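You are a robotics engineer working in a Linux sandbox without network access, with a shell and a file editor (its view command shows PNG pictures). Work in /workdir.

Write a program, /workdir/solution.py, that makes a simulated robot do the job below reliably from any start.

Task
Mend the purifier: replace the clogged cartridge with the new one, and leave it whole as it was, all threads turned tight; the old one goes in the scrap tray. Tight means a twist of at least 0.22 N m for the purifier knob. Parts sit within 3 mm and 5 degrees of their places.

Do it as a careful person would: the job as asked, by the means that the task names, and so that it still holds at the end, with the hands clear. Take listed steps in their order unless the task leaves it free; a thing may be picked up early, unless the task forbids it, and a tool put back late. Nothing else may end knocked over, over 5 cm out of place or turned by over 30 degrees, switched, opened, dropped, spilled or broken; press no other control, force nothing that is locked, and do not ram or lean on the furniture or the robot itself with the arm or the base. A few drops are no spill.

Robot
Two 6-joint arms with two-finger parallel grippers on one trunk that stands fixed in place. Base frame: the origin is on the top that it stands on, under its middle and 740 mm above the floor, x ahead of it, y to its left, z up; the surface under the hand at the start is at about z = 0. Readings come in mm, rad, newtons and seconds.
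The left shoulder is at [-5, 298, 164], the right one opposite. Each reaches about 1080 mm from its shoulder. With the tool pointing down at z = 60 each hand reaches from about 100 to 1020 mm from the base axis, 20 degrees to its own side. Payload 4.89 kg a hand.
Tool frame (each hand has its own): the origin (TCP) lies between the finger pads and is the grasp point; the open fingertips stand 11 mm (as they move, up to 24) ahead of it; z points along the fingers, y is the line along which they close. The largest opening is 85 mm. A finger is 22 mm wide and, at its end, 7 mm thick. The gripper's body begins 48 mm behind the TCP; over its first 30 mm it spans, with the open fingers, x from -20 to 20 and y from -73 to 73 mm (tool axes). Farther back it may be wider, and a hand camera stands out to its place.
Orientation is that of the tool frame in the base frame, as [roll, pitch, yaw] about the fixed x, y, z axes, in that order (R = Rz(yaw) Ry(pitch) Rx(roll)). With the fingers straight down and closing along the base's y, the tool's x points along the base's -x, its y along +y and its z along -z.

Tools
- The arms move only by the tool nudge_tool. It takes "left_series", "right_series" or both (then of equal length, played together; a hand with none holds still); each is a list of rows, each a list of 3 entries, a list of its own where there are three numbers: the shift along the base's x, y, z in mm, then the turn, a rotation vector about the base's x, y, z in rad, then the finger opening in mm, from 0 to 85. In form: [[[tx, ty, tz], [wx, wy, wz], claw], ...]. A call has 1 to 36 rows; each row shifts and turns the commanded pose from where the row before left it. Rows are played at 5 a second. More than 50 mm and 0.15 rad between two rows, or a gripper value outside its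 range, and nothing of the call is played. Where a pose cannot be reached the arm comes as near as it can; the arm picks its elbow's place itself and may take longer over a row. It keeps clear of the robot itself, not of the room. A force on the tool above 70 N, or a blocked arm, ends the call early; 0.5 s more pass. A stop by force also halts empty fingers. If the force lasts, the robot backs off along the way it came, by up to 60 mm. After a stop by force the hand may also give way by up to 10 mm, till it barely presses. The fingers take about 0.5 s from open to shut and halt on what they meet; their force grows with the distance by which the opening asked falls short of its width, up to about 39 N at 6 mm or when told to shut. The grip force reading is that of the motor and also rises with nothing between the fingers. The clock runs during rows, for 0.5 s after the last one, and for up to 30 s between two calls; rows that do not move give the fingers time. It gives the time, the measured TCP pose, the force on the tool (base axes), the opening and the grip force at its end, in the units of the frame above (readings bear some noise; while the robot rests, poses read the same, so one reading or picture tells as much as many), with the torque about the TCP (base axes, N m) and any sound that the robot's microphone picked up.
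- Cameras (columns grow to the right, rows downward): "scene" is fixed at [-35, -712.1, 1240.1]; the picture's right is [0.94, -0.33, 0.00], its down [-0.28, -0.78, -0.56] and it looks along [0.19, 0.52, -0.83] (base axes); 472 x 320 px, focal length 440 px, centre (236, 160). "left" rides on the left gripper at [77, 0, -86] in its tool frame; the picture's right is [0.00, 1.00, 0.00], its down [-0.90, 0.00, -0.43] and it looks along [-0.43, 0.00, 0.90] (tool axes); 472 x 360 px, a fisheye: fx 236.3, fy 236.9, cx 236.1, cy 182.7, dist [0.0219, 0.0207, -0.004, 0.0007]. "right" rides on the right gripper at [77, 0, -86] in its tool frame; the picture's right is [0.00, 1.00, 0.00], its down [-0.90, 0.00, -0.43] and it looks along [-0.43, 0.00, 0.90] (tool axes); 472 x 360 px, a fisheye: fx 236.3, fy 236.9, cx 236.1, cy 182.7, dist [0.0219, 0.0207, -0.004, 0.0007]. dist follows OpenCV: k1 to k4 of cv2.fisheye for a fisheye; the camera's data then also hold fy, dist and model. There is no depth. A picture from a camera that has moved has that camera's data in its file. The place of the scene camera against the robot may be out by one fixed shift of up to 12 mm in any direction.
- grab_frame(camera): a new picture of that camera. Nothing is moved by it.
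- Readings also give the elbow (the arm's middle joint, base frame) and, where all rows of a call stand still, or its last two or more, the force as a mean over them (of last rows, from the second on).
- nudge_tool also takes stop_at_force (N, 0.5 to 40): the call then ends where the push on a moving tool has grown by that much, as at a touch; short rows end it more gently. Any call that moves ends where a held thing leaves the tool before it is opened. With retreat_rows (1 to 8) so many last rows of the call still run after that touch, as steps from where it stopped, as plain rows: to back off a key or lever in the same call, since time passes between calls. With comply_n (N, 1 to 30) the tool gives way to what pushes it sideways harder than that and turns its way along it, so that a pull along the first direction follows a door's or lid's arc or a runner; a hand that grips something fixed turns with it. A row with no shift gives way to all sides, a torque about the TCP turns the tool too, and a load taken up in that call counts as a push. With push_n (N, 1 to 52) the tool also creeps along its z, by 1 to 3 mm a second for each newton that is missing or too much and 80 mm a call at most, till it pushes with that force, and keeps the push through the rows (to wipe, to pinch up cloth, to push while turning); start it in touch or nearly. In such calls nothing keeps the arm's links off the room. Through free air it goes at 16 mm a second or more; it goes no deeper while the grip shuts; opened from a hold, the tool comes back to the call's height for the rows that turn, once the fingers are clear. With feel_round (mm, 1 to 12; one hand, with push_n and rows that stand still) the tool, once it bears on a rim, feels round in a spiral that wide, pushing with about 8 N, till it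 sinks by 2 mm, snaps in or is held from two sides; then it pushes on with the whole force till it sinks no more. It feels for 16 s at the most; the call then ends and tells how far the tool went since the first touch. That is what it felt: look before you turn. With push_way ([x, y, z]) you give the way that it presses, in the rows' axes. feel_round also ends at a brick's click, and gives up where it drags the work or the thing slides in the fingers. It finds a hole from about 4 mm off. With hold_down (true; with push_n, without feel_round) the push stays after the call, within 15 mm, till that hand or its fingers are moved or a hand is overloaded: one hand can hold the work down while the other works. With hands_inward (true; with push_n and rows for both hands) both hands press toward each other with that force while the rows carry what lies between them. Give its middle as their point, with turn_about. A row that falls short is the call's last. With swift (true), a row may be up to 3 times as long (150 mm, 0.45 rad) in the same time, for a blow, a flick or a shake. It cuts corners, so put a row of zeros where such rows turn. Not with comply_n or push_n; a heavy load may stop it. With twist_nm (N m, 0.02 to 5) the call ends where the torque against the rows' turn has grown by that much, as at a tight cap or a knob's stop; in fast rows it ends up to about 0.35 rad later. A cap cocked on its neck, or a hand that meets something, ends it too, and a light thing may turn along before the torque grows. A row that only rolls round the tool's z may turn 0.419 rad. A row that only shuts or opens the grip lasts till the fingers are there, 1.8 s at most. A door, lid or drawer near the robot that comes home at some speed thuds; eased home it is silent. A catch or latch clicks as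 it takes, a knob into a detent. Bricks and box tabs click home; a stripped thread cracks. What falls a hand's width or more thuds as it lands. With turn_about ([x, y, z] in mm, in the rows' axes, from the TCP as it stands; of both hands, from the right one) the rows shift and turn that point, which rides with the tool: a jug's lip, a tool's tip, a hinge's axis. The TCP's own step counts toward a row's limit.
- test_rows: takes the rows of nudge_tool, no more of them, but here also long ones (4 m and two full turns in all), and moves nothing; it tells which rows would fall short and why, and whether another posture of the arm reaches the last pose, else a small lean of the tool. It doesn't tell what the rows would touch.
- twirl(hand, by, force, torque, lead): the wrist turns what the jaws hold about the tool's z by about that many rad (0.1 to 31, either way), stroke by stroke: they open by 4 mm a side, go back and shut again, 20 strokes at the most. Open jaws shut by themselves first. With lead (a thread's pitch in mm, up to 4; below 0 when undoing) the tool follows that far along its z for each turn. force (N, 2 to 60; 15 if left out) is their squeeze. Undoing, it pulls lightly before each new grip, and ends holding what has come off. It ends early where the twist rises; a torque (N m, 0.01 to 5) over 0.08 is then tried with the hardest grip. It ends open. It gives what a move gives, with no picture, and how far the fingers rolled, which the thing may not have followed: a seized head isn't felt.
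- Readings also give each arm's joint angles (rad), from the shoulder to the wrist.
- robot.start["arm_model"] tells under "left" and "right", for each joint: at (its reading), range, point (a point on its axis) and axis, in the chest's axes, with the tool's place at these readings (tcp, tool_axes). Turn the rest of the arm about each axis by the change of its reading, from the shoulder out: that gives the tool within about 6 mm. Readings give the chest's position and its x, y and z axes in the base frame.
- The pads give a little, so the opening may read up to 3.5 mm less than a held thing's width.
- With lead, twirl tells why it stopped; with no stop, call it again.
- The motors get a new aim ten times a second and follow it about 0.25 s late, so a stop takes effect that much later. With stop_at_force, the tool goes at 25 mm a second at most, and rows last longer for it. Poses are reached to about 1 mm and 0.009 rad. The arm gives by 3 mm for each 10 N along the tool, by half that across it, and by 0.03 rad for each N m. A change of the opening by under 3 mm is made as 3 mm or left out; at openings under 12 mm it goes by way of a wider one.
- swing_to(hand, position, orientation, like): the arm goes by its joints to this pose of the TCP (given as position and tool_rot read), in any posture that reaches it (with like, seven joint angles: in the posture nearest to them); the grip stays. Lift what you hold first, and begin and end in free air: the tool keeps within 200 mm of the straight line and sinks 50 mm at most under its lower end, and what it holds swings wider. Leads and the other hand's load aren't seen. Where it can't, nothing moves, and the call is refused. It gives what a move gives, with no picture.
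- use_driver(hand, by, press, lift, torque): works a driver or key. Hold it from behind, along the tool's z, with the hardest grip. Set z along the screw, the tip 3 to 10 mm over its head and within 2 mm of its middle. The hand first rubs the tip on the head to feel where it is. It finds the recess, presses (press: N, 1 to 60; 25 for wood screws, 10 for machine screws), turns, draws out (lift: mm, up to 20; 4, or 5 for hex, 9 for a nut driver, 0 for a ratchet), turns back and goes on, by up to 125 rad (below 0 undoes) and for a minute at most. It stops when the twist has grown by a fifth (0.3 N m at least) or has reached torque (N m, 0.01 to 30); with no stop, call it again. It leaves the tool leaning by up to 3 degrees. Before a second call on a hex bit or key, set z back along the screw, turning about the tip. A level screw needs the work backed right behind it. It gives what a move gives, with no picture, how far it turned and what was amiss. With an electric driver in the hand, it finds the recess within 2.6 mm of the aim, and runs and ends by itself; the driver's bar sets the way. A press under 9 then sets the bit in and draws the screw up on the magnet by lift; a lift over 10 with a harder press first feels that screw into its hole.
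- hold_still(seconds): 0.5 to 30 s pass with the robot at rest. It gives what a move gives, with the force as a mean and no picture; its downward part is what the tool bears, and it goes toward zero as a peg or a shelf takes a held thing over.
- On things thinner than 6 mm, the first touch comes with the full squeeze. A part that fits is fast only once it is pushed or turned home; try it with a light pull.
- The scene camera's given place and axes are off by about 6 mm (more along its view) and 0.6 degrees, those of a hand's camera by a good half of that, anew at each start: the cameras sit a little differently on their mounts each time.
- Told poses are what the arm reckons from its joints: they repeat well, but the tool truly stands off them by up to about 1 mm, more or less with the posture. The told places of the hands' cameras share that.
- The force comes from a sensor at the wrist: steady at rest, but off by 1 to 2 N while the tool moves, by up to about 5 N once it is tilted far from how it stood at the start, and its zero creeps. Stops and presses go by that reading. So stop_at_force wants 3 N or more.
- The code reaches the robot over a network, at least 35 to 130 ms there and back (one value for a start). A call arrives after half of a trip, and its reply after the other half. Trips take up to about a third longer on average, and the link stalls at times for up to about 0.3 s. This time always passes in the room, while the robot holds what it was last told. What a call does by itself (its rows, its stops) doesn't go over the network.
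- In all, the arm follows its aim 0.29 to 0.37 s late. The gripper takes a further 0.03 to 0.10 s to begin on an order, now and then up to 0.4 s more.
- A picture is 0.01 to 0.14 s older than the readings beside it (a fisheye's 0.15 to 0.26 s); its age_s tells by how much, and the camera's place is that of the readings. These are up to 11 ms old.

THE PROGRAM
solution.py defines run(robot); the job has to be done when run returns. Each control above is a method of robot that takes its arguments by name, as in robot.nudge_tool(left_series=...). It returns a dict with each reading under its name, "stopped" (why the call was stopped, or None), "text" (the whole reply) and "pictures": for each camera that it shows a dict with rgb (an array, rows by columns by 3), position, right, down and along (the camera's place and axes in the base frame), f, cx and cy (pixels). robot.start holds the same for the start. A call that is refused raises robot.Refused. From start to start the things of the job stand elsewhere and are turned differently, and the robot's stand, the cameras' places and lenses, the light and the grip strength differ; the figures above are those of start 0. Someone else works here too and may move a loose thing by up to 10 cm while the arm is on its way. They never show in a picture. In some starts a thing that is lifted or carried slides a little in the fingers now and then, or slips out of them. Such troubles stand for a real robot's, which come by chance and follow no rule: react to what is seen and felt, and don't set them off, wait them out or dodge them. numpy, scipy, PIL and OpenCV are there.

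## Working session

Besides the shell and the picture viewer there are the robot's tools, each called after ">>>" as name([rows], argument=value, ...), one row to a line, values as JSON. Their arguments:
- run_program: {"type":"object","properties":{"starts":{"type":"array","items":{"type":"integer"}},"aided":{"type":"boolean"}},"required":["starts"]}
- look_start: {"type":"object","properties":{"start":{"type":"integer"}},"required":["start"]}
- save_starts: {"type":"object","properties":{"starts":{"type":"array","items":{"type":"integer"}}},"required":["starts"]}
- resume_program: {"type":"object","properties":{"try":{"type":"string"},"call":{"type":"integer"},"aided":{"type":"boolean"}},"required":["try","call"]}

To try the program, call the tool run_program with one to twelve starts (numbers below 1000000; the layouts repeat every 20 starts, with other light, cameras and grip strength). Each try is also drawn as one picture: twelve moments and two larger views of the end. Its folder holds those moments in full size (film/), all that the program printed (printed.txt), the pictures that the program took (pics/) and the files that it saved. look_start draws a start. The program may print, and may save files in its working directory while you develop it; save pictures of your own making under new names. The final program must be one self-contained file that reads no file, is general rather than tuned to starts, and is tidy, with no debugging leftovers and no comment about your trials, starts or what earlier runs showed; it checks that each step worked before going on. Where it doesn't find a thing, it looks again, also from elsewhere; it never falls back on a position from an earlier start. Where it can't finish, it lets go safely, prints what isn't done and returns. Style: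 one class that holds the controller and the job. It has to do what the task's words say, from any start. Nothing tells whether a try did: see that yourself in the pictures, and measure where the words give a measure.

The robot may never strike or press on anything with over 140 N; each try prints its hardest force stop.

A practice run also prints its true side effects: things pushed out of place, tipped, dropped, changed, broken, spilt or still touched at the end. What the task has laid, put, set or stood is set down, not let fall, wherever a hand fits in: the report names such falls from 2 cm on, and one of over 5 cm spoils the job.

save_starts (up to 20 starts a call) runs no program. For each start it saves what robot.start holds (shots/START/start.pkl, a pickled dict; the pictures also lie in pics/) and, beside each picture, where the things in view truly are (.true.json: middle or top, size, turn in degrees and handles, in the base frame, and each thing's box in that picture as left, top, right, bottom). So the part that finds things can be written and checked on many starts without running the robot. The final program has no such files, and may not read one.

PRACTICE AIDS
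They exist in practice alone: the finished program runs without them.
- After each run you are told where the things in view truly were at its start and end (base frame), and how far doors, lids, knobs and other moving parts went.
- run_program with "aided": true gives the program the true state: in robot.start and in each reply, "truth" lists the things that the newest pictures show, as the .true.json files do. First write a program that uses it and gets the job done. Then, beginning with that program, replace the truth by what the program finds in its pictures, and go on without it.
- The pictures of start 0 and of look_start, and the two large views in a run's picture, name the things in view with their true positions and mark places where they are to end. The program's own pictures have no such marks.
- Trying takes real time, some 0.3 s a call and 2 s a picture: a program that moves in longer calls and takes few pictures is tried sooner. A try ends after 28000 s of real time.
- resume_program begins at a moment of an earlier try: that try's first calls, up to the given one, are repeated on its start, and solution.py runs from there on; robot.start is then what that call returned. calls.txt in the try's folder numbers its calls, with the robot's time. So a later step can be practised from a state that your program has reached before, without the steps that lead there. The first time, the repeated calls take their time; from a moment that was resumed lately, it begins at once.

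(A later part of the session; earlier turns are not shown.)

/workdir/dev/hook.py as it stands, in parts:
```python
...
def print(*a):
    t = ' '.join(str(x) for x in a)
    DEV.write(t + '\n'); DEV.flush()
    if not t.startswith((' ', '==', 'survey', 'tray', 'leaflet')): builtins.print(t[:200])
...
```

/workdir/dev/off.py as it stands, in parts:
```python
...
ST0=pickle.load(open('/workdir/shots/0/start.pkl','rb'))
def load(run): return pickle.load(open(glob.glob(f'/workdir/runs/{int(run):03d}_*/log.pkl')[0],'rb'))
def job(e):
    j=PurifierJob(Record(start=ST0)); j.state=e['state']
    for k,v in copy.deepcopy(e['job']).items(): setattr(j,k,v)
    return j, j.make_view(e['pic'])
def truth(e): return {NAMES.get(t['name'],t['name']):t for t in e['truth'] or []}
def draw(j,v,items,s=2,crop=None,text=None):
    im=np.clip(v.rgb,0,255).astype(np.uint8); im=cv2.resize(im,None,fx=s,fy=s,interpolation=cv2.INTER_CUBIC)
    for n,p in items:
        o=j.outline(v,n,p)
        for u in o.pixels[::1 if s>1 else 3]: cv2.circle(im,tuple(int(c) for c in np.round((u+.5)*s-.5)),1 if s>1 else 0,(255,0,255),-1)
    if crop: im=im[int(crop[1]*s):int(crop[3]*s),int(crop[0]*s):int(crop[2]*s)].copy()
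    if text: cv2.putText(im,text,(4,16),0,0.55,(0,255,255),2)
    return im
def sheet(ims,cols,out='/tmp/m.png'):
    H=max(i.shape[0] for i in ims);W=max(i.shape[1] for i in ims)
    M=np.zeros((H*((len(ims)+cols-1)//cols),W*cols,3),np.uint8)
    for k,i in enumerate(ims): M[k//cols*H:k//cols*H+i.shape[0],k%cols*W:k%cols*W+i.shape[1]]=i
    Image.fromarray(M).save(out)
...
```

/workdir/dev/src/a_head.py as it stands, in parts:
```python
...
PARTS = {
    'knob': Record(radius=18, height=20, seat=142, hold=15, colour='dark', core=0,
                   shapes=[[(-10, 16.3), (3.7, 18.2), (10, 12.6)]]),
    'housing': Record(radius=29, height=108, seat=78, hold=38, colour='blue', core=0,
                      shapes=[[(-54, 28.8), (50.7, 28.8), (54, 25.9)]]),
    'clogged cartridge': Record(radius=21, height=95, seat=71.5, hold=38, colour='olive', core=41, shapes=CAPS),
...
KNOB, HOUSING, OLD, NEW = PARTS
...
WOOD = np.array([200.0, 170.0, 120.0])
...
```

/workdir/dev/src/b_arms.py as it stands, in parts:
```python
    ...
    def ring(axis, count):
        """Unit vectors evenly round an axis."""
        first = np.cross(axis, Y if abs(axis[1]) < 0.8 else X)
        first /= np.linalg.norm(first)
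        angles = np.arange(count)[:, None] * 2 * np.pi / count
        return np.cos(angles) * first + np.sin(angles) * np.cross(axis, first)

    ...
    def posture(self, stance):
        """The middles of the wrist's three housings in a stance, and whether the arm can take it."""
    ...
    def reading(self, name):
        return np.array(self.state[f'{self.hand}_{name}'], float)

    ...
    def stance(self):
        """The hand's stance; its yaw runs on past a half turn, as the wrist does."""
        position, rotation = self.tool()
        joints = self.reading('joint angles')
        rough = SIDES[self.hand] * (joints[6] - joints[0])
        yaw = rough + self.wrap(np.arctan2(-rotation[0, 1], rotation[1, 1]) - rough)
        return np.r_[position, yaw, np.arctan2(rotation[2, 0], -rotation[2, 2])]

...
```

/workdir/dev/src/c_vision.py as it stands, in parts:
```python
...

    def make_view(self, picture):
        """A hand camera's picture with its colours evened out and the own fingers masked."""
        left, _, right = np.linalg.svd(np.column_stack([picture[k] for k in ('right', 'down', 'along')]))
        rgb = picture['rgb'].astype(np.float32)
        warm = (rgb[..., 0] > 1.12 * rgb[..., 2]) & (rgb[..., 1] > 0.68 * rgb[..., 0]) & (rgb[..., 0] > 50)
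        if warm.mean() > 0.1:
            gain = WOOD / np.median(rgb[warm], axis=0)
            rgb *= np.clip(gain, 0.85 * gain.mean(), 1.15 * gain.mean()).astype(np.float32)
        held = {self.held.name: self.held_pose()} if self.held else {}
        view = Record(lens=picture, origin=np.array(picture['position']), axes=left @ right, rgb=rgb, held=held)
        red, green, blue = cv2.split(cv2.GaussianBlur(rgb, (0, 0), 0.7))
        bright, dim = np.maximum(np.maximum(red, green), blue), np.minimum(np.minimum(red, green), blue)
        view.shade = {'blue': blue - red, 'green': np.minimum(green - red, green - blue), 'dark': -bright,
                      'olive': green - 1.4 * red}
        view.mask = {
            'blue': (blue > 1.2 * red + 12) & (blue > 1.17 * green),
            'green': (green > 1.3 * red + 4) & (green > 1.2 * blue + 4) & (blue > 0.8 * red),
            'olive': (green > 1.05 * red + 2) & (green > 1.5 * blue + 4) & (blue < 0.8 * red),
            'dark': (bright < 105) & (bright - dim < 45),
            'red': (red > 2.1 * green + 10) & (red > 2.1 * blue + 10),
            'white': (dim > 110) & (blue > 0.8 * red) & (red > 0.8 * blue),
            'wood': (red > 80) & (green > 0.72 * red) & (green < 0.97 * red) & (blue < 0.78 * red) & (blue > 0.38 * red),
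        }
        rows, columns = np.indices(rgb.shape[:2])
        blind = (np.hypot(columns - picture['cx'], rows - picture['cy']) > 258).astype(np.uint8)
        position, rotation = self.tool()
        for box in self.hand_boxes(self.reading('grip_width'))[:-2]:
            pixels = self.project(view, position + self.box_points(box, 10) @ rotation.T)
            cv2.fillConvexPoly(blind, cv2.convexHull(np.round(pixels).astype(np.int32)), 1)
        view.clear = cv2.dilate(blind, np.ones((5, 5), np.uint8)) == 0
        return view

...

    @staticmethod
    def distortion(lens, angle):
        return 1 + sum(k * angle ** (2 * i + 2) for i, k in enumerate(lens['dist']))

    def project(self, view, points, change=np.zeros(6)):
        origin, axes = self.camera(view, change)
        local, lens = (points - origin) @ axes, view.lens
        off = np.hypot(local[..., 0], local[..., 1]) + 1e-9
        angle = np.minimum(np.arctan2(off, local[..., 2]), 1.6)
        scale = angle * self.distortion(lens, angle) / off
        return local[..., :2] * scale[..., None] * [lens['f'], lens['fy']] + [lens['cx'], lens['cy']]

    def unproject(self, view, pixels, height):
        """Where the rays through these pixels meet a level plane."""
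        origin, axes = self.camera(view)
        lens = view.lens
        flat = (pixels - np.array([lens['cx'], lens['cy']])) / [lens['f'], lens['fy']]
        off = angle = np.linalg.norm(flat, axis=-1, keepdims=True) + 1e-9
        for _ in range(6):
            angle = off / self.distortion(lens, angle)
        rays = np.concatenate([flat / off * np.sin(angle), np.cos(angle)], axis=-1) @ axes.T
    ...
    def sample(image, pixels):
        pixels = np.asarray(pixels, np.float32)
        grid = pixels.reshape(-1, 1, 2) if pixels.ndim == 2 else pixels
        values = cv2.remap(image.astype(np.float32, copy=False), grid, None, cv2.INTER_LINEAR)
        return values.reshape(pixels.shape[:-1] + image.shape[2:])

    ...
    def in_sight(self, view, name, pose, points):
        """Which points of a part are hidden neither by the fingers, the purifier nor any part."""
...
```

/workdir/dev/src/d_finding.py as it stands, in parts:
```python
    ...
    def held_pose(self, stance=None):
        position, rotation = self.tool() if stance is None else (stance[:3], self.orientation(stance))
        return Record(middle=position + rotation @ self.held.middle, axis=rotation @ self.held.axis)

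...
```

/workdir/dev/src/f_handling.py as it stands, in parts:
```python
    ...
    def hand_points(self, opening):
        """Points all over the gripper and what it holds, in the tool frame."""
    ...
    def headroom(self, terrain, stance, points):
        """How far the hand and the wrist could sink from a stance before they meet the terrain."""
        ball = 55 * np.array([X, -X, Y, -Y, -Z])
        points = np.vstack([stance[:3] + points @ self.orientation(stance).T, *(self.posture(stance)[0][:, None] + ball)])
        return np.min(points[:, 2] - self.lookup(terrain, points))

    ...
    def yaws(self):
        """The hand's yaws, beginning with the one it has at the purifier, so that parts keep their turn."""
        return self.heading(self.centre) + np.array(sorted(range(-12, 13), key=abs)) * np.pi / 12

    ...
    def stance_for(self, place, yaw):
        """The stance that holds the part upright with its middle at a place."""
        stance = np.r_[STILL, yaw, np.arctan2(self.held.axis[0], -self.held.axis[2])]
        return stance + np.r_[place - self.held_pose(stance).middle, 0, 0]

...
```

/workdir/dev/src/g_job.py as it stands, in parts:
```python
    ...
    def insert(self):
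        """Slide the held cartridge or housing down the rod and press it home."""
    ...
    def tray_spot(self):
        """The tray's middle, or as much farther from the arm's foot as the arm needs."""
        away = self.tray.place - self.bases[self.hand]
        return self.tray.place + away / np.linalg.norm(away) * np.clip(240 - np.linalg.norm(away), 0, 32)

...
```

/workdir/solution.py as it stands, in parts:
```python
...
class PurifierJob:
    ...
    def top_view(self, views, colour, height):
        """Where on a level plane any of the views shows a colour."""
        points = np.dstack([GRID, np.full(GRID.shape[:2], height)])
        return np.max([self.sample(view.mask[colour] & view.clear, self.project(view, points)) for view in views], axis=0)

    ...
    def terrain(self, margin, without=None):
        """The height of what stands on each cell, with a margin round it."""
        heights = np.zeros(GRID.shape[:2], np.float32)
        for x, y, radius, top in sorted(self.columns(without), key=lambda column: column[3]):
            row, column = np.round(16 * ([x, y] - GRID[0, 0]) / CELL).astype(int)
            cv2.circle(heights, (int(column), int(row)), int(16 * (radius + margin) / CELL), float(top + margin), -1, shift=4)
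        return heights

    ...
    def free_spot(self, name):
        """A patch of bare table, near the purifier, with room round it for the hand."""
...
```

>>> run_program(starts=[0,1,3,4,5,6,7,8,9,10], aided=true)

```text
start 0: the program ran to its end; ended at 270 s after 46 calls; force stops 0; side effects: wf knob is still touched; picture: runs/013_start0/film.png
truly, at the start (base frame, mm): new cartridge middle [203.0, -279.0, 48.0], turned 102.0 degrees; purifier housing middle [235.0, -130.0, 78.0], turned -90.0 degrees; purifier knob middle [235.0, -130.0, 142.0], turned -90.0 degrees; scrap tray top [175.0, 227.0, 4.0], turned 120.0 degrees; purifier leaflet middle [556.0, 43.0, 133.0], turned -83.0 degrees
truly, at the end (base frame, mm): new cartridge middle [203.0, -279.0, 48.0], turned 102.0 degrees; purifier housing middle [235.0, -130.0, 78.0], turned -90.0 degrees; purifier knob middle [235.0, -130.0, 244.0], turned 68.0 degrees; scrap tray top [175.0, 227.0, 4.0], turned 120.0 degrees; purifier leaflet middle [556.0, 43.0, 133.0], turned -83.0 degrees; scrap tray middle [175.0, 227.0, 15.0], turned -60.0 degrees
there is no free way for the hand; trying again
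there is no free way for the hand; trying again
there is no free way for the hand; trying again
there is no free way for the hand; trying again
there is no free way for the hand; trying again
Stopped, because five tries with the knob came to nothing. Not done: take the knob off, take the housing off, scrap the clogged cartridge, fit the new cartridge, put the housing back, screw the knob o
cpu 3.4 time 270.3 calls 46

start 1: the program ran to its end; ended at 277 s after 68 calls; force stops 0; side effects: wf bell is still touched; picture: runs/013_start1/film.png
truly, at the start (base frame, mm): new cartridge middle [223.0, -220.0, 48.0], turned -175.0 degrees; purifier housing middle [185.0, -130.0, 78.0], turned -90.0 degrees; purifier knob middle [185.0, -130.0, 142.0], turned -90.0 degrees; scrap tray top [161.0, 109.0, 4.0], turned 53.0 degrees; purifier leaflet middle [478.0, 140.0, 133.0], turned -108.0 degrees
truly, at the end (base frame, mm): new cartridge middle [223.0, -220.0, 48.0], turned -175.0 degrees; purifier housing middle [184.0, -130.0, 283.0], turned -90.0 degrees; purifier knob middle [251.0, 0.0, 10.0], turned -86.0 degrees; clogged cartridge middle [185.0, -130.0, 72.0], turned -90.0 degrees; scrap tray top [161.0, 109.0, 4.0], turned 53.0 degrees; scrap tray middle [161.0, 109.0, 15.0], turned -127.0 degrees
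there is no free way for the hand; trying again
there is no free way for the hand; trying again
there is no free way for the hand; trying again
there is no free way for the hand; trying again
there is no free way for the hand; trying again
Stopped, because five tries with the housing came to nothing. Not done: take the housing off, scrap the clogged cartridge, fit the new cartridge, put the housing back, screw the knob on.
cpu 4.6 time 276.9 calls 68

start 3: the program ran to its end; ended at 303 s after 91 calls; force stops 0; side effects: wf old is still touched; picture: runs/013_start3/film.png
truly, at the start (base frame, mm): new cartridge middle [294.0, -176.0, 48.0], turned 86.0 degrees; purifier housing middle [235.0, -80.0, 78.0], turned -90.0 degrees; purifier knob middle [235.0, -80.0, 142.0], turned -90.0 degrees; scrap tray top [215.0, 195.0, 4.0], turned 122.0 degrees; purifier leaflet middle [536.0, -34.0, 133.0], turned -71.0 degrees
truly, at the end (base frame, mm): new cartridge middle [294.0, -176.0, 48.0], turned 86.0 degrees; purifier housing middle [309.0, 52.0, 54.0], turned -90.0 degrees; purifier knob middle [151.0, -198.0, 10.0], turned -79.0 degrees; clogged cartridge middle [234.0, -80.0, 276.0], turned -90.0 degrees; scrap tray top [215.0, 195.0, 4.0], turned 122.0 degrees; purifier leaflet middle [536.0, -34.0, 133.0], turned -71.0 degrees; scrap tray middle [215.0, 195.0, 15.0], turned -58.0 degrees
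there is no free way for the hand; trying again
there is no free way for the hand; trying again
there is no free way for the hand; trying again
there is no free way for the hand; trying again
there is no free way for the hand; trying again
Stopped, because five tries with the clogged cartridge came to nothing. Not done: scrap the clogged cartridge, fit the new cartridge, put the housing back, screw the knob on.
cpu 5.2 time 302.7 calls 91

start 4: the program ran to its end; ended at 17 s after 8 calls; force stops 0; side effects: none; picture: runs/013_start4/film.png
truly, at the start (base frame, mm): new cartridge middle [198.0, -412.0, 48.0], turned 36.0 degrees; purifier housing middle [235.0, -130.0, 78.0], turned -90.0 degrees; purifier knob middle [235.0, -130.0, 142.0], turned -90.0 degrees; scrap tray top [312.0, 156.0, 4.0], turned 93.0 degrees; purifier leaflet middle [555.0, 18.0, 133.0], turned -90.0 degrees
truly, at the end (base frame, mm): new cartridge middle [198.0, -412.0, 48.0], turned 36.0 degrees; purifier housing middle [235.0, -130.0, 78.0], turned -90.0 degrees; purifier knob middle [235.0, -130.0, 142.0], turned -90.0 degrees; scrap tray top [312.0, 156.0, 4.0], turned 93.0 degrees; purifier leaflet middle [555.0, 18.0, 133.0], turned -90.0 degrees
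Stopped, because the arm did not get where it was sent (it fell short). Not done: take the knob off, take the housing off, scrap the clogged cartridge, fit the new cartridge, put the housing back, scr
cpu 0.1 time 17.4 calls 8

start 5: the program ran to its end; ended at 319 s after 89 calls; force stops 0; side effects: wf old is still touched; picture: runs/013_start5/film.png
truly, at the start (base frame, mm): new cartridge middle [166.0, -200.0, 48.0], turned -126.0 degrees; purifier housing middle [285.0, -80.0, 78.0], turned -90.0 degrees; purifier knob middle [285.0, -80.0, 142.0], turned -90.0 degrees; scrap tray top [283.0, 277.0, 4.0], turned 71.0 degrees; purifier leaflet middle [658.0, 3.0, 133.0], turned -88.0 degrees; scrap tray middle [283.0, 277.0, 15.0], turned -109.0 degrees
truly, at the end (base frame, mm): new cartridge middle [166.0, -200.0, 48.0], turned -126.0 degrees; purifier housing middle [374.0, 38.0, 54.0], turned -90.0 degrees; purifier knob middle [188.0, 28.0, 10.0], turned -83.0 degrees; clogged cartridge middle [285.0, -79.0, 276.0], turned -90.0 degrees; scrap tray top [283.0, 277.0, 4.0], turned 71.0 degrees; purifier leaflet middle [658.0, 3.0, 133.0], turned -88.0 degrees
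there is no free way for the hand; trying again
there is no free way for the hand; trying again
there is no free way for the hand; trying again
there is no free way for the hand; trying again
there is no free way for the hand; trying again
Stopped, because five tries with the clogged cartridge came to nothing. Not done: scrap the clogged cartridge, fit the new cartridge, put the housing back, screw the knob on.
cpu 4.0 time 318.6 calls 89

start 6: the program ran to its end; ended at 596 s after 177 calls; force stops 0; side effects: none; picture: runs/013_start6/film.png
truly, at the start (base frame, mm): new cartridge middle [205.0, -169.0, 48.0], turned -97.0 degrees; purifier housing middle [285.0, -30.0, 78.0], turned -90.0 degrees; purifier knob middle [285.0, -30.0, 142.0], turned -90.0 degrees; scrap tray top [219.0, 173.0, 4.0], turned 78.0 degrees; purifier leaflet middle [547.0, 19.0, 133.0], turned -100.0 degrees
truly, at the end (base frame, mm): purifier housing middle [286.0, -30.0, 78.0], turned -85.0 degrees; purifier knob middle [285.0, -30.0, 142.0], turned 42.0 degrees; clogged cartridge middle [221.0, 178.0, 52.0], turned -93.0 degrees; scrap tray top [219.0, 173.0, 4.0], turned 78.0 degrees; purifier leaflet middle [547.0, 19.0, 133.0], turned -100.0 degrees; scrap tray middle [219.0, 173.0, 15.0], turned -102.0 degrees
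The purifier is mended.
cpu 6.1 time 595.7 calls 177

start 7: the program ran to its end; ended at 332 s after 107 calls; force stops 0; side effects: wf old is still touched; picture: runs/013_start7/film.png
truly, at the start (base frame, mm): new cartridge middle [265.0, -168.0, 48.0], turned -91.0 degrees; purifier housing middle [185.0, -80.0, 78.0], turned -90.0 degrees; purifier knob middle [185.0, -80.0, 142.0], turned -90.0 degrees; scrap tray top [201.0, 283.0, 4.0], turned 81.0 degrees; purifier leaflet middle [543.0, 2.0, 133.0], turned -86.0 degrees
truly, at the end (base frame, mm): new cartridge middle [265.0, -168.0, 48.0], turned -91.0 degrees; purifier housing middle [152.0, -245.0, 54.0], turned -90.0 degrees; purifier knob middle [259.0, 45.0, 10.0], turned -147.0 degrees; clogged cartridge middle [186.0, -80.0, 277.0], turned -90.0 degrees; scrap tray top [201.0, 283.0, 4.0], turned 81.0 degrees; purifier leaflet middle [543.0, 2.0, 133.0], turned -86.0 degrees
the knob slipped from the fingers; trying again
there is no free way for the hand; trying again
there is no free way for the hand; trying again
there is no free way for the hand; trying again
there is no free way for the hand; trying again
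there is no free way for the hand; trying again
Stopped, because five tries with the clogged cartridge came to nothing. Not done: scrap the clogged cartridge, fit the new cartridge, put the housing back, screw the knob on.
cpu 5.4 time 332.0 calls 107

start 8: the program ran to its end; ended at 307 s after 90 calls; force stops 0; side effects: wf old is still touched; picture: runs/013_start8/film.png
truly, at the start (base frame, mm): new cartridge middle [186.0, -401.0, 48.0], turned 67.0 degrees; purifier housing middle [285.0, -130.0, 78.0], turned -90.0 degrees; purifier knob middle [285.0, -130.0, 142.0], turned -90.0 degrees; scrap tray top [252.0, 232.0, 4.0], turned 86.0 degrees; purifier leaflet middle [629.0, 45.0, 133.0], turned -103.0 degrees
truly, at the end (base frame, mm): new cartridge middle [186.0, -401.0, 48.0], turned 67.0 degrees; purifier housing middle [212.0, -2.0, 54.0], turned -89.0 degrees; purifier knob middle [142.0, -147.0, 10.0], turned -78.0 degrees; clogged cartridge middle [285.0, -130.0, 276.0], turned -90.0 degrees; scrap tray top [252.0, 232.0, 4.0], turned 86.0 degrees; purifier leaflet middle [629.0, 45.0, 133.0], turned -103.0 degrees
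there is no free way for the hand; trying again
there is no free way for the hand; trying again
there is no free way for the hand; trying again
there is no free way for the hand; trying again
there is no free way for the hand; trying again
Stopped, because five tries with the clogged cartridge came to nothing. Not done: scrap the clogged cartridge, fit the new cartridge, put the housing back, screw the knob on.
cpu 3.9 time 307.4 calls 90

start 9: the program ran to its end; ended at 308 s after 88 calls; force stops 0; side effects: wf old is still touched; picture: runs/013_start9/film.png
truly, at the start (base frame, mm): new cartridge middle [137.0, -231.0, 48.0], turned -102.0 degrees; purifier housing middle [285.0, -30.0, 78.0], turned -90.0 degrees; purifier knob middle [285.0, -30.0, 142.0], turned -90.0 degrees; scrap tray top [263.0, 345.0, 4.0], turned 86.0 degrees; purifier leaflet middle [546.0, 215.0, 133.0], turned -83.0 degrees; scrap tray middle [263.0, 345.0, 15.0], turned -94.0 degrees
truly, at the end (base frame, mm): new cartridge middle [137.0, -231.0, 48.0], turned -102.0 degrees; purifier housing middle [369.0, 91.0, 54.0], turned -90.0 degrees; purifier knob middle [180.0, 72.0, 10.0], turned -87.0 degrees; clogged cartridge middle [285.0, -30.0, 275.0], turned -90.0 degrees; scrap tray top [263.0, 345.0, 4.0], turned 86.0 degrees; purifier leaflet middle [546.0, 215.0, 133.0], turned -83.0 degrees
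there is no free way for the hand; trying again
there is no free way for the hand; trying again
there is no free way for the hand; trying again
there is no free way for the hand; trying again
there is no free way for the hand; trying again
Stopped, because five tries with the clogged cartridge came to nothing. Not done: scrap the clogged cartridge, fit the new cartridge, put the housing back, screw the knob on.
cpu 4.6 time 308.4 calls 88

start 10: the program ran to its end; ended at 316 s after 90 calls; force stops 0; side effects: wf old is still touched; picture: runs/013_start10/film.png
truly, at the start (base frame, mm): new cartridge middle [275.0, -368.0, 48.0], turned -115.0 degrees; purifier housing middle [185.0, -80.0, 78.0], turned -90.0 degrees; purifier knob middle [185.0, -80.0, 142.0], turned -90.0 degrees; scrap tray top [186.0, 185.0, 4.0], turned 88.0 degrees; purifier leaflet middle [539.0, 3.0, 133.0], turned -88.0 degrees
truly, at the end (base frame, mm): new cartridge middle [275.0, -368.0, 48.0], turned -115.0 degrees; purifier housing middle [156.0, -244.0, 54.0], turned -91.0 degrees; purifier knob middle [262.0, 43.0, 10.0], turned -83.0 degrees; clogged cartridge middle [185.0, -81.0, 276.0], turned -90.0 degrees; scrap tray top [186.0, 185.0, 4.0], turned 88.0 degrees; scrap tray middle [186.0, 185.0, 15.0], turned -92.0 degrees; purifier leaflet middle [539.0, 3.0, 133.0], turned -88.0 degrees
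there is no free way for the hand; trying again
there is no free way for the hand; trying again
there is no free way for the hand; trying again
there is no free way for the hand; trying again
there is no free way for the hand; trying again
Stopped, because five tries with the clogged cartridge came to nothing. Not done: scrap the clogged cartridge, fit the new cartridge, put the housing back, screw the knob on.
cpu 4.1 time 316.0 calls 90
```

```bash
cd /workdir && python3 - <<'E'
s=open('/workdir/dev/off.py').read()
s=s.replace("""def load(run): return pickle.load(open(glob.glob(f'/workdir/runs/{int(run):03d}_*/log.pkl')[0],'rb'))""",
"""def load(run):
    r,_,st=str(run).partition('.')
    return pickle.load(open(glob.glob(f'/workdir/runs/{int(r):03d}_start{st or "*"}/log.pkl')[0],'rb'))
def runs(*rs): return [f'{r}.'+d.split('start')[1].split('/')[0] for r in rs for d in sorted(glob.glob(f'/workdir/runs/{r:03d}_*/log.pkl'))]""")
open('/workdir/dev/off.py','w').write(s)
E
tail -3 runs/013_start4/dev.txt; cat runs/013_start4/calls.txt; grep -B6 -A8 slipped runs/013_start7/dev.txt | cut -c1-200; grep -h -A2 ^survey runs/013_*/dev.txt | paste - - - | head -0; for i in 0 1 3 5 6 7 8 9 10; do grep -A2 ^survey runs/013_start$i/dev.txt | tr '\n' ' '; echo; done
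python3 - <<'E'
import sys; sys.path.insert(0,'/workdir/dev')
from off import *
ims=[]
for r in ('13.0','13.1','13.3','13.5'):
    L=load(r); j,v=job(L[-1])
    for e in L: 
        jj,vv=job(e); j.table|=jj.top_view([vv],'wood',0)>0.5
    spot=j.tray_spot() if j.held.name==OLD else j.free_spot(j.held.name)
    T=j.terrain(16); im=np.dstack([np.clip(T,0,255),j.table*80,np.clip(T/4,0,255)]).astype(np.uint8)
    start=j.stance(); goal=j.stance_for(np.r_[spot,PARTS[j.held.name].height/2+14],j.yaws()[0]); pts=j.hand_points(j.reading('grip_width'))
    path=np.linspace(start,goal,12)
    print(r,spot,start,goal); print([(int(s[2]-j.headroom(T,s,pts)),bool(j.posture(s)[1])) for s in path])
    ims.append(im[::-1,::-1])
sheet(ims,4)
E
```

```text
Stopped, because the arm did not get where it was sent (it fell short). Not done: take the knob off, take the housing off, scrap the clogged cartridge, fit the new cartridge, put the housing back, screw the knob on.
cpu 0.1 time 17.4 calls 8
1 6.7 s nudge_tool
2 9.8 s nudge_tool
3 10.7 s nudge_tool
4 10.8 s grab_frame
5 12.4 s nudge_tool
6 13.3 s nudge_tool
7 13.4 s grab_frame
8 17.4 s nudge_tool
   #38 t184 twirl {'by': -31, 'force': 30, 'lead': -1.25} [185.2 -79.9 163.2] F [0.0, 0.1, 0.6] T -0.01 w 50.5 -12.566 | 
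   #39 t245 twirl {'by': -31, 'force': 30, 'lead': -1.25} [185.3 -79.7 171.1] F [-0.2, -0.1, -0.2] T -0.03 w 33.7 -12.566 | it has come off its thread and is still held
   #43 look 10 t248 at [185.1 -79.2 184.8   1.5   0. ] w 33.7
     HELD [-0.5 -0.  15.4] knob [185.1 -78.9 169.4] ax [  0   0 100] agr 0.85/0.61 fill 1.00 | err [0.1 1.1 0.4] tilt 1
     seen housing [186.  -79.5  78.9] ax [  0   0 100] agr 0.69/0.40 fill 0.99 | err [1.  0.5 0.9] tilt 0
   #44 t254 nudge_tool {} [259.5  35.   85.6] F [-0.2, -0.3, 0.3] T -0.02 w 0.0  | stopped in row 24 (left hand): the held thing left the tool
the knob slipped from the fingers; trying again
   #49 look 11 t261 at [260.1  34.9 339.6  -0.8  -0. ] w 60.4
     NEWPOSE knob [318.8   9.2  10. ] ax [  0   0 100] agr 1.00/1.00 fill 1.00 | err [-0.2  0.2  0. ] tilt 180
   #53 look 12 t266 at [318.8   8.6 140.1  -1.1   0. ] w 63.4
     seen knob [318.8   9.8  10. ] ax [  0   0 100] agr 1.00/1.00 fill 1.00 | err [-0.2  0.8  0. ] tilt 180
   #55 t270 nudge_tool {'stop_at_force': 7} [319.1  10.   24.8] F [-0.2, 0.0, 0.8] T 0.0 w 63.4  | 
   #61 look 14 t275 at [318.9  10.1  37.   -1.1  -0. ] w 36.0
     HELD [-2.4  0.  17.2] knob [320.1   7.8  19.8] ax [  0   1 100] agr 0.63/0.69 fill 1.00 | err [ 1.1 -1.2 -2.2] tilt 180
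   #64 look 15 t278 at [259.2  46.   41.2  -1.1   0. ] w 36.0
survey: centre [ 233.8 -130.2    0. ] mount [-2.8  2.2  2.9 -2.  -2.5  0.9] spout 0.0 new [ 200.2 -277.6   47.5] tray (array([176., 236.]), 1.0, 120) leaflet (array([460.,  44.]), 1.85, 6) 
survey: centre [ 184.2 -129.3    0. ] mount [-0.5  4.1  1.9  1.2 11.   4.6] spout 0.0 new [ 221.6 -218.6   47.5] tray (array([160., 116.]), 1.0, 54) leaflet (array([380., 140.]), 1.25, -18) 
survey: centre [234.4 -80.3   0. ] mount [-3.   0.8 -0.9 -2.5  3.3  3.5] spout 0.0 new [ 293.3 -174.9   47.5] tray (array([212., 200.]), 1.0, 120) leaflet (array([452., -72.]), 1.8, 21) 
survey: centre [284.  -78.8   0. ] mount [ 3.8 -1.5  3.8 -4.2  3.1  0.1] spout 357.0 new [ 164.4 -199.2   47.5] tray (array([276., 272.]), 0.85, 72) leaflet (array([576., -12.]), 0.98, 0) 
survey: centre [284.6 -29.8   0. ] mount [-1.9  1.9 -0.3 -4.5  5.6  3.1] spout 357.0 new [ 204.6 -168.3   47.5] tray (array([220., 180.]), 0.99, 78) leaflet (array([460.,  44.]), 1.42, -9) 
survey: centre [185.3 -79.7   0. ] mount [ 0.2 -2.3 -5.3 -2.4 -3.  -1.2] spout 357.0 new [ 265.1 -167.6   47.5] tray (array([200., 288.]), 0.99, 84) leaflet (array([456.,  -8.]), 1.81, 3) 
survey: centre [ 285.7 -129.9    0. ] mount [ -4.3  -3.5   2.4 -14.7   3.2   2.6] spout 357.0 new [ 187.2 -400.5   47.5] tray (array([252., 236.]), 0.99, 84) leaflet (array([540.,  68.]), 1.76, -12) 
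survey: centre [284.  -30.3   0. ] mount [ 1.4 -1.9 -5.4 -6.1  0.9 -0.4] spout 357.0 new [ 135.  -230.4   47.5] tray (array([260., 340.]), 0.79, 84) leaflet (array([456., 204.]), 1.88, 6) 
survey: centre [184.9 -80.9   0. ] mount [ 0.7  0.4  3.8 -4.8 -2.2  0.3] spout 357.0 new [ 274.5 -368.8   47.5] tray (array([188., 192.]), 1.0, 90) leaflet (array([448.,   4.]), 1.86, 0) 
13.0 [  96. -168.] [ 235.2  -129.5   186.1     1.57   -0.  ] [  95.87 -167.79   39.22   -1.03   -0.  ]
[(182, True), (182, True), (182, True), (182, True), (173, True), (134, True), (76, True), (76, True), (43, True), (25, True), (674, True), (674, True)]
13.1 [  40. -156.] [ 183.8 -128.6  245.6   -1.1   -0. ] [  39.87 -155.74  105.66   -1.11   -0.  ]
[(248, True), (248, True), (248, True), (674, True), (674, True), (674, True), (674, True), (833, True), (833, True), (833, True), (833, True), (833, True)]
13.3 [212. 200.] [233.2  -77.9  240.6   -0.98  -0.01] [211.64 200.53  99.65  -0.98  -0.  ]
[(242, True), (242, True), (136, True), (125, True), (125, True), (108, True), (131, True), (131, True), (131, True), (131, True), (85, True), (674, True)]
13.5 [276. 272.] [282.4  -75.9  238.5   -0.91   0.  ] [275.91 272.11  97.78  -0.9    0.  ]
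[(240, True), (240, True), (134, True), (123, True), (83, True), (83, True), (83, True), (83, True), (129, True), (129, True), (83, True), (674, True)]
```

View /tmp/m.png

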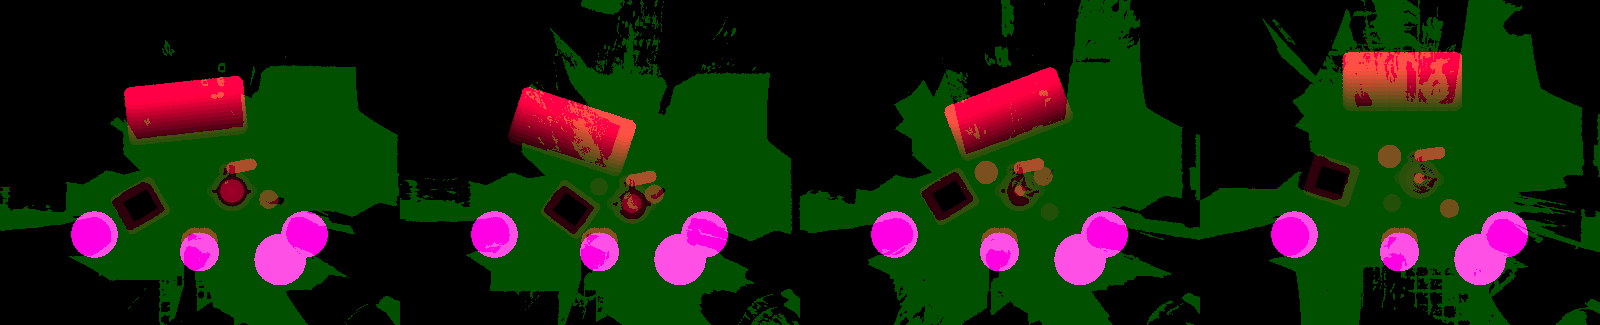

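```bash
cd /workdir && python3 - <<'E'
import sys; sys.path.insert(0,'/workdir/dev')
from off import *
ims=[]
for r,i in (('13.1',6),('13.5',6),('13.5',2),('13.4',0),('13.4',1),('13.7',11),('13.7',12),('13.7',13),('13.7',14),('13.7',9),('13.8',6),('13.9',6)):
    e=load(r)[i]; j,v=job(e)
    if r=='13.4': print(j.stance())
    im=draw(j,v,[],1,text=f'{r}:{i}'); ims.append(im)
sheet(ims,4)
E
```

```text
[ 220.6  -110.8   340.1    -1.03    0.  ]
[ 219.7  -110.4   340.1    -1.03   -0.  ]
```

View /tmp/m.png

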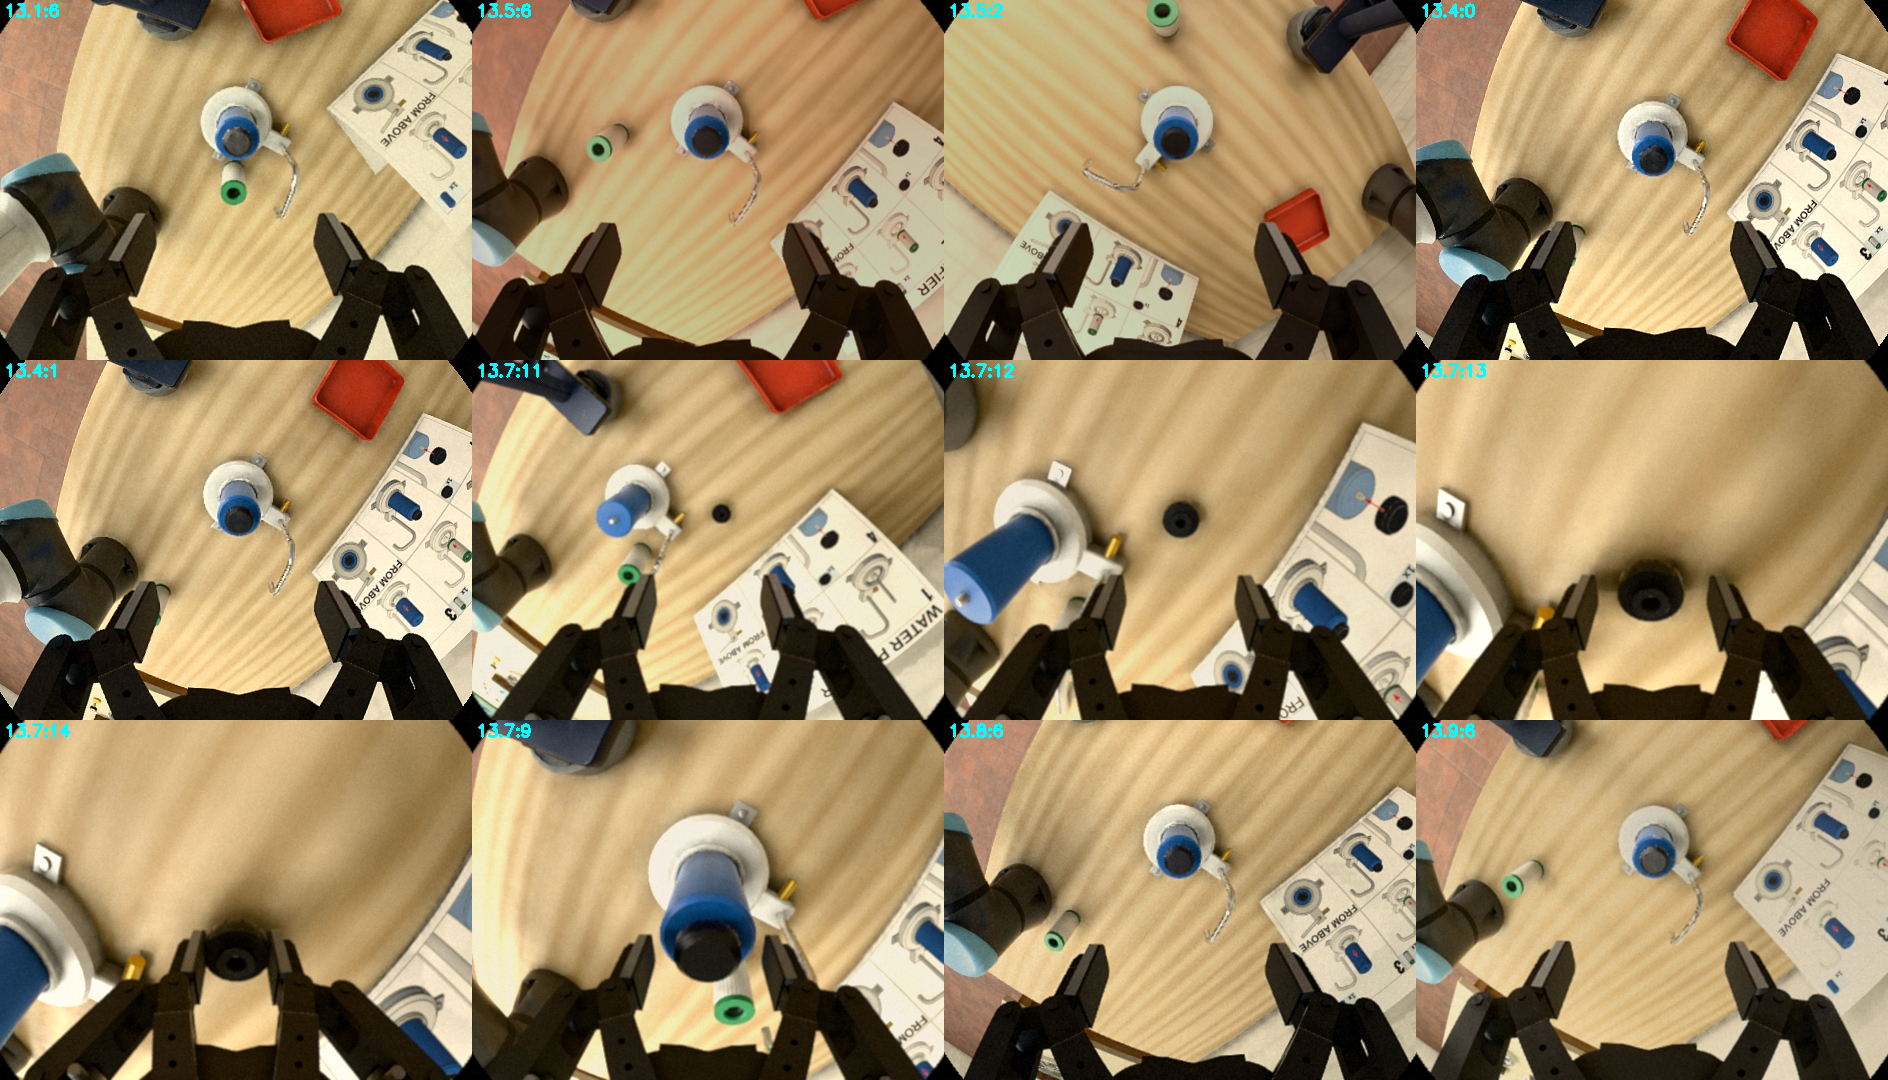

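```bash
cd /workdir && python3 - <<'E'
import sys; sys.path.insert(0,'/workdir/dev')
from off import *
for r in runs(12,13):
    L=load(r)
    if len(L)<8: continue
    W=[];P=[];S=[];G=[]
    T={}
    for e in L[:8]: T.update(truth(e))
    lf=T['purifier leaflet']; a=np.radians(lf['yaw']+90); n=np.array([np.cos(a),np.sin(a),0]); t=np.cross(Z,n); foot=np.array(lf['centre'])*[1,1,0]-96.5*n
    for e in L[2:8]:
        j,v=job(e); raw=cv2.GaussianBlur(e['pic']['rgb'].astype(np.float32),(0,0),0.7)
        warm=(raw[...,0]>1.12*raw[...,2])&(raw[...,1]>0.68*raw[...,0])&(raw[...,0]>50); med=np.median(raw[warm],axis=0); G.append(med)
        for out,ds in ((P,np.arange(8,50,4.)),(W,-np.arange(6,60,4.))):
            pts=np.array([foot+d*n+l*t+max(d,0)*1.37*Z for d in ds for l in np.arange(-200,200,8.)]); px=j.project(v,pts); ok=j.sample(v.clear,px)>0.99
            c=j.sample(raw,px)[ok]; out+=list(c[:,2]/c[:,0]/(med[2]/med[0]))
        S.append(np.mean(raw.max(axis=2)[v.clear]>250))
    print(r,'med',np.mean(G,axis=0).round(),'b/r %.2f'%(np.mean(G,axis=0)[2]/np.mean(G,axis=0)[0]),'wood',np.percentile(W,[2,10,50,90,98]),'paper',np.percentile(P,[10,25,50,75]),'sat %.2f'%np.mean(S))
E
```

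```text
12.2 med [187. 162. 126.] b/r 0.67 wood [0.12 0.8  0.92 0.99 1.01] paper [1.33 1.34 1.37 1.38] sat 0.00
13.0 med [168. 151. 113.] b/r 0.67 wood [0.85 0.87 0.96 1.02 1.16] paper [1.38 1.4  1.42 1.44] sat 0.00
13.1 med [190. 167. 128.] b/r 0.67 wood [0.82 0.85 0.94 1.   1.18] paper [1.3  1.32 1.34 1.36] sat 0.00
13.10 med [181. 153. 114.] b/r 0.63 wood [0.81 0.86 0.95 1.01 1.05] paper [1.36 1.37 1.39 1.42] sat 0.01
13.3 med [216. 190. 156.] b/r 0.72 wood [0.88 0.91 0.98 1.05 1.3 ] paper [1.33 1.34 1.36 1.39] sat 0.15
13.5 med [252. 183. 128.] b/r 0.51 wood [0.77 0.81 0.89 0.97 1.03] paper [1.2  1.26 1.34 1.39] sat 0.45
13.6 med [201. 186. 149.] b/r 0.74 wood [0.87 0.9  0.97 1.05 1.35] paper [1.31 1.32 1.34 1.37] sat 0.01
13.7 med [213. 186. 142.] b/r 0.67 wood [0.83 0.87 0.95 1.01 1.12] paper [1.32 1.34 1.38 1.46] sat 0.21
13.8 med [192. 174. 138.] b/r 0.72 wood [0.86 0.88 0.95 1.01 1.09] paper [1.33 1.34 1.35 1.37] sat 0.01
13.9 med [213. 191. 147.] b/r 0.69 wood [0.85 0.88 0.95 1.   1.01] paper [1.32 1.34 1.36 1.38] sat 0.01
```

```bash
cd /workdir && python3 - <<'E'
import sys; sys.path.insert(0,'/workdir/dev')
from off import *
ims=[]
for r in runs(13):
    L=load(r)
    if len(L)<8: continue
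    j,v=job(L[6]); red,green,blue=cv2.split(cv2.GaussianBlur(v.rgb,(0,0),0.7))
    white=(red>90)&(blue>0.72*red)&(blue>0.79*green)&(red>0.8*blue)
    wood=(red>80)&(green>0.74*red)&(green<1.05*red)&(blue>0.38*red)&~white&(blue<0.82*green)
    im=np.clip(v.rgb,0,255).astype(np.uint8)//2
    im[white]=(255,255,255); im[wood]=(150,110,0); im[v.mask['red']]=(255,0,0); im[v.mask['blue']]=(0,0,255); im[v.mask['green']]=(0,255,0); im[v.mask['dark']]=(80,0,80); im[v.mask['olive']]=(0,255,255)
    ims.append(im)
sheet(ims[:8],4)
E
```

```text
(no output)
```

View /tmp/m.png

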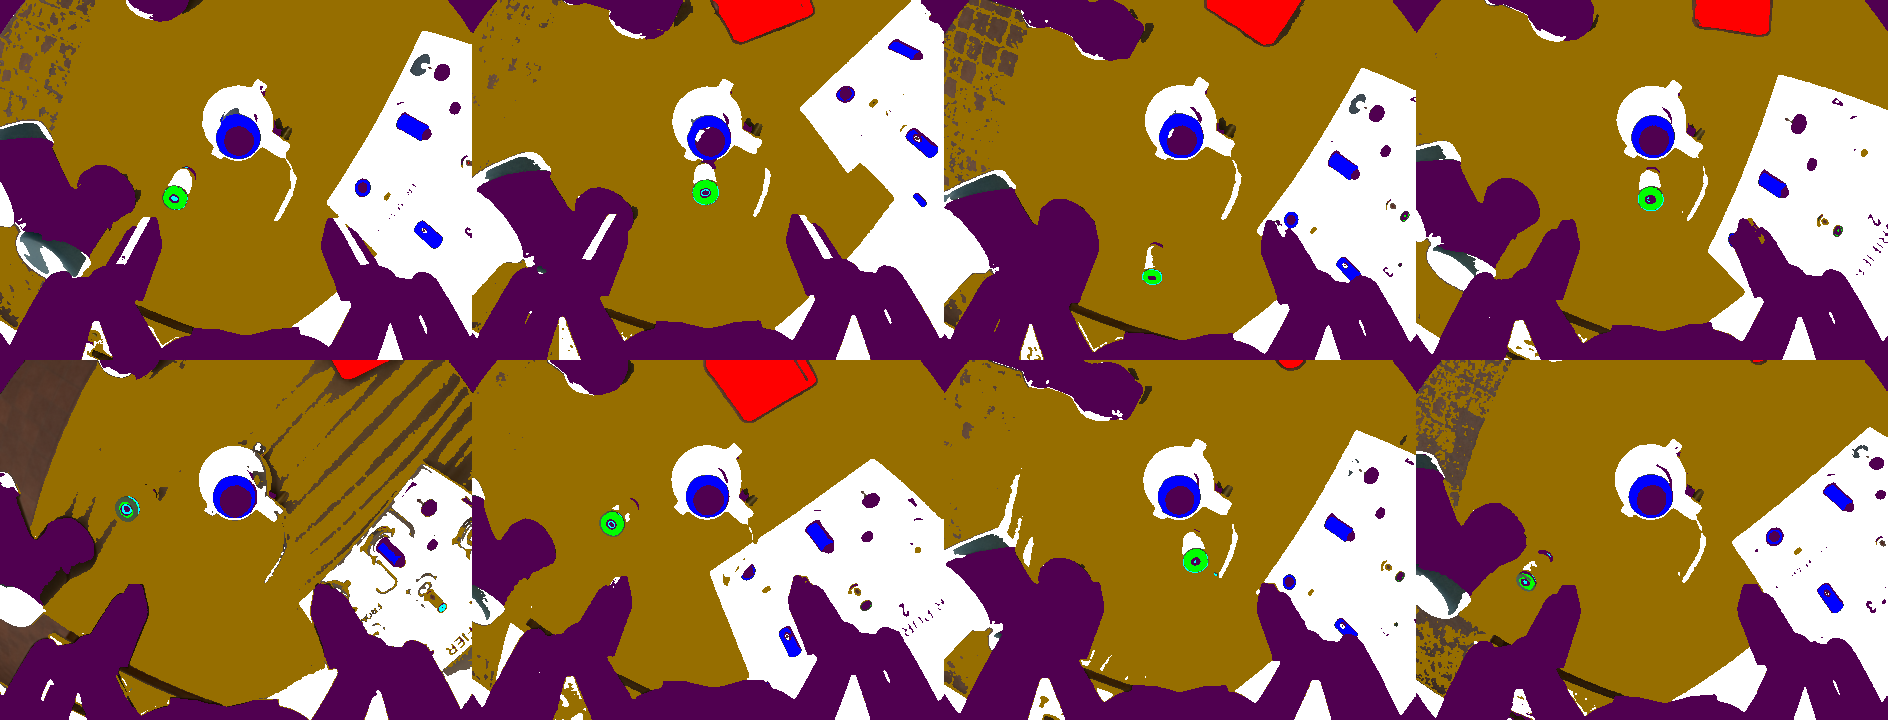

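```bash
cd /workdir && python3 - <<'E'
s=open('/workdir/dev/src/c_vision.py').read()
a=s.index("    def make_view"); b=s.index("        view.shade = {")
s=s[:a]+'''    @staticmethod
    def balanced(picture):
        """A picture's colours, scaled so that the wooden top always looks the same."""
        rgb = picture['rgb'].astype(np.float32)
        red, green, blue = cv2.split(rgb)
        warm = (green > 1.06 * blue) & (red > green) & (green > 0.55 * red) & (green > 60)
        if np.mean(warm & (red < 250)) > 0.02:
            gain = (WOOD / WOOD[1]) / np.median(rgb[warm & (red < 250)] / green[warm & (red < 250), None], axis=0)
            rgb *= (np.clip(gain, 0.65, 1.4) * WOOD[1] / np.median(green[warm])).astype(np.float32)
        rgb[..., 0] = np.where(red < 250, rgb[..., 0], np.maximum(rgb[..., 0], WOOD[0] / WOOD[1] * rgb[..., 1]))
        return rgb

    def make_view(self, picture):
        """A hand camera's picture with its colours sorted and the own fingers masked."""
        left, _, right = np.linalg.svd(np.column_stack([picture[k] for k in ('right', 'down', 'along')]))
        rgb, held = self.balanced(picture), {self.held.name: self.held_pose()} if self.held else {}
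        view = Record(lens=picture, origin=np.array(picture['position']), axes=left @ right, rgb=rgb, held=held)
        red, green, blue = cv2.split(cv2.GaussianBlur(rgb, (0, 0), 0.7))
        bright, dim = np.maximum(np.maximum(red, green), blue), np.minimum(np.minimum(red, green), blue)
'''+s[b:]
a=s.index("            'white':"); b=s.index("        }\n        rows, columns")
s=s[:a]+'''            'white': (red > 90) & (blue > 0.72 * red) & (blue > 0.8 * green) & (red > 0.8 * blue),
            'wood': (red > 80) & (green > 0.76 * red) & (green < red) & (blue > 0.38 * red) & (blue < 0.8 * green),
'''+s[b:]
open('/workdir/dev/src/c_vision.py','w').write(s)
E
cat > dev/colours.py <<'E'
import sys; sys.path.insert(0,'/workdir/dev')
from off import *
for r in runs(*eval(sys.argv[1])):
    out={}
    for e in load(r):
        j,v=job(e); T=truth(e)
        if j.centre is None: continue
        for n,t in T.items():
            if n not in PARTS or t['tilt']>3: continue
            p=Record(middle=np.array(t['centre'],float),axis=Z); P=PARTS[n]
            pts=p.middle+P.height/2*Z+(0.73 if P.core else 0.5 if n==KNOB else 0.8)*P.radius*j.ring(Z,12)
            ok=j.in_sight(v,n,p,pts+Z)
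            if ok.sum()>5: out.setdefault(n,[]).append(np.median(j.sample(v.rgb,j.project(v,pts))[ok],axis=0))
    txt=r.ljust(6)
    for n in (NEW,OLD):
        if n in out:
            c=np.array(out[n]); txt+=' | %s r/g %.2f-%.2f b/g %.2f-%.2f g %d-%d'%(n[:3],*np.percentile(c[:,0]/c[:,1],[0,100]),*np.percentile(c[:,2]/c[:,1],[0,100]),c[:,1].min(),c[:,1].max())
    if KNOB in out: c=np.array(out[KNOB]); txt+=' | knob max %d chroma %d'%(c.max(),np.ptp(c,axis=1).max())
    if HOUSING in out: c=np.array(out[HOUSING]); txt+=' | hou b/r %.2f b/g %.2f'%((c[:,2]/np.maximum(c[:,0],1)).min(),(c[:,2]/c[:,1]).min())
    print(txt)
E
python3 dev/colours.py '[12,13]'
```

```text
12.2   | new r/g 0.24-0.52 b/g 0.49-0.61 g 78-161 | clo r/g 0.76-0.82 b/g 0.18-0.40 g 50-96 | knob max 96 chroma 13 | hou b/r 1.35 b/g 1.18
13.0   | new r/g 0.43-0.69 b/g 0.60-0.72 g 143-174 | knob max 107 chroma 7 | hou b/r 1.94 b/g 1.35
13.1   | new r/g 0.47-0.64 b/g 0.57-0.67 g 142-161 | knob max 100 chroma 17 | hou b/r 1.28 b/g 1.19
13.10  | new r/g 0.46-0.50 b/g 0.58-0.60 g 139-145 | clo r/g 0.77-0.81 b/g 0.21-0.39 g 59-95 | knob max 84 chroma 15 | hou b/r 1.60 b/g 1.26
13.3   | new r/g 0.49-0.59 b/g 0.60-0.64 g 153-171 | clo r/g 0.81-0.86 b/g 0.36-0.52 g 59-99 | knob max 126 chroma 11 | hou b/r 1.45 b/g 1.22
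13.4  
13.5   | new r/g 0.59-0.81 b/g 0.66-0.79 g 155-209 | clo r/g 0.85-0.94 b/g 0.24-0.79 g 52-161 | knob max 98 chroma 13 | hou b/r 1.93 b/g 1.37
13.6   | new r/g 0.37-0.88 b/g 0.51-0.84 g 91-228 | clo r/g 0.77-0.85 b/g 0.22-0.53 g 54-116 | knob max 123 chroma 12 | hou b/r 1.02 b/g 0.98
13.7   | new r/g 0.39-0.52 b/g 0.57-0.62 g 138-175 | clo r/g 0.78-0.83 b/g 0.24-0.46 g 61-101 | knob max 115 chroma 8 | hou b/r 1.41 b/g 1.18
13.8   | new r/g 0.77-0.84 b/g 0.76-0.80 g 196-216 | clo r/g 0.73-0.81 b/g 0.26-0.48 g 49-93 | knob max 118 chroma 7 | hou b/r 1.66 b/g 1.15
13.9   | new r/g 0.65-0.73 b/g 0.62-0.71 g 148-194 | clo r/g 0.81-0.91 b/g 0.27-0.68 g 56-147 | knob max 80 chroma 13 | hou b/r 1.80 b/g 1.32
```

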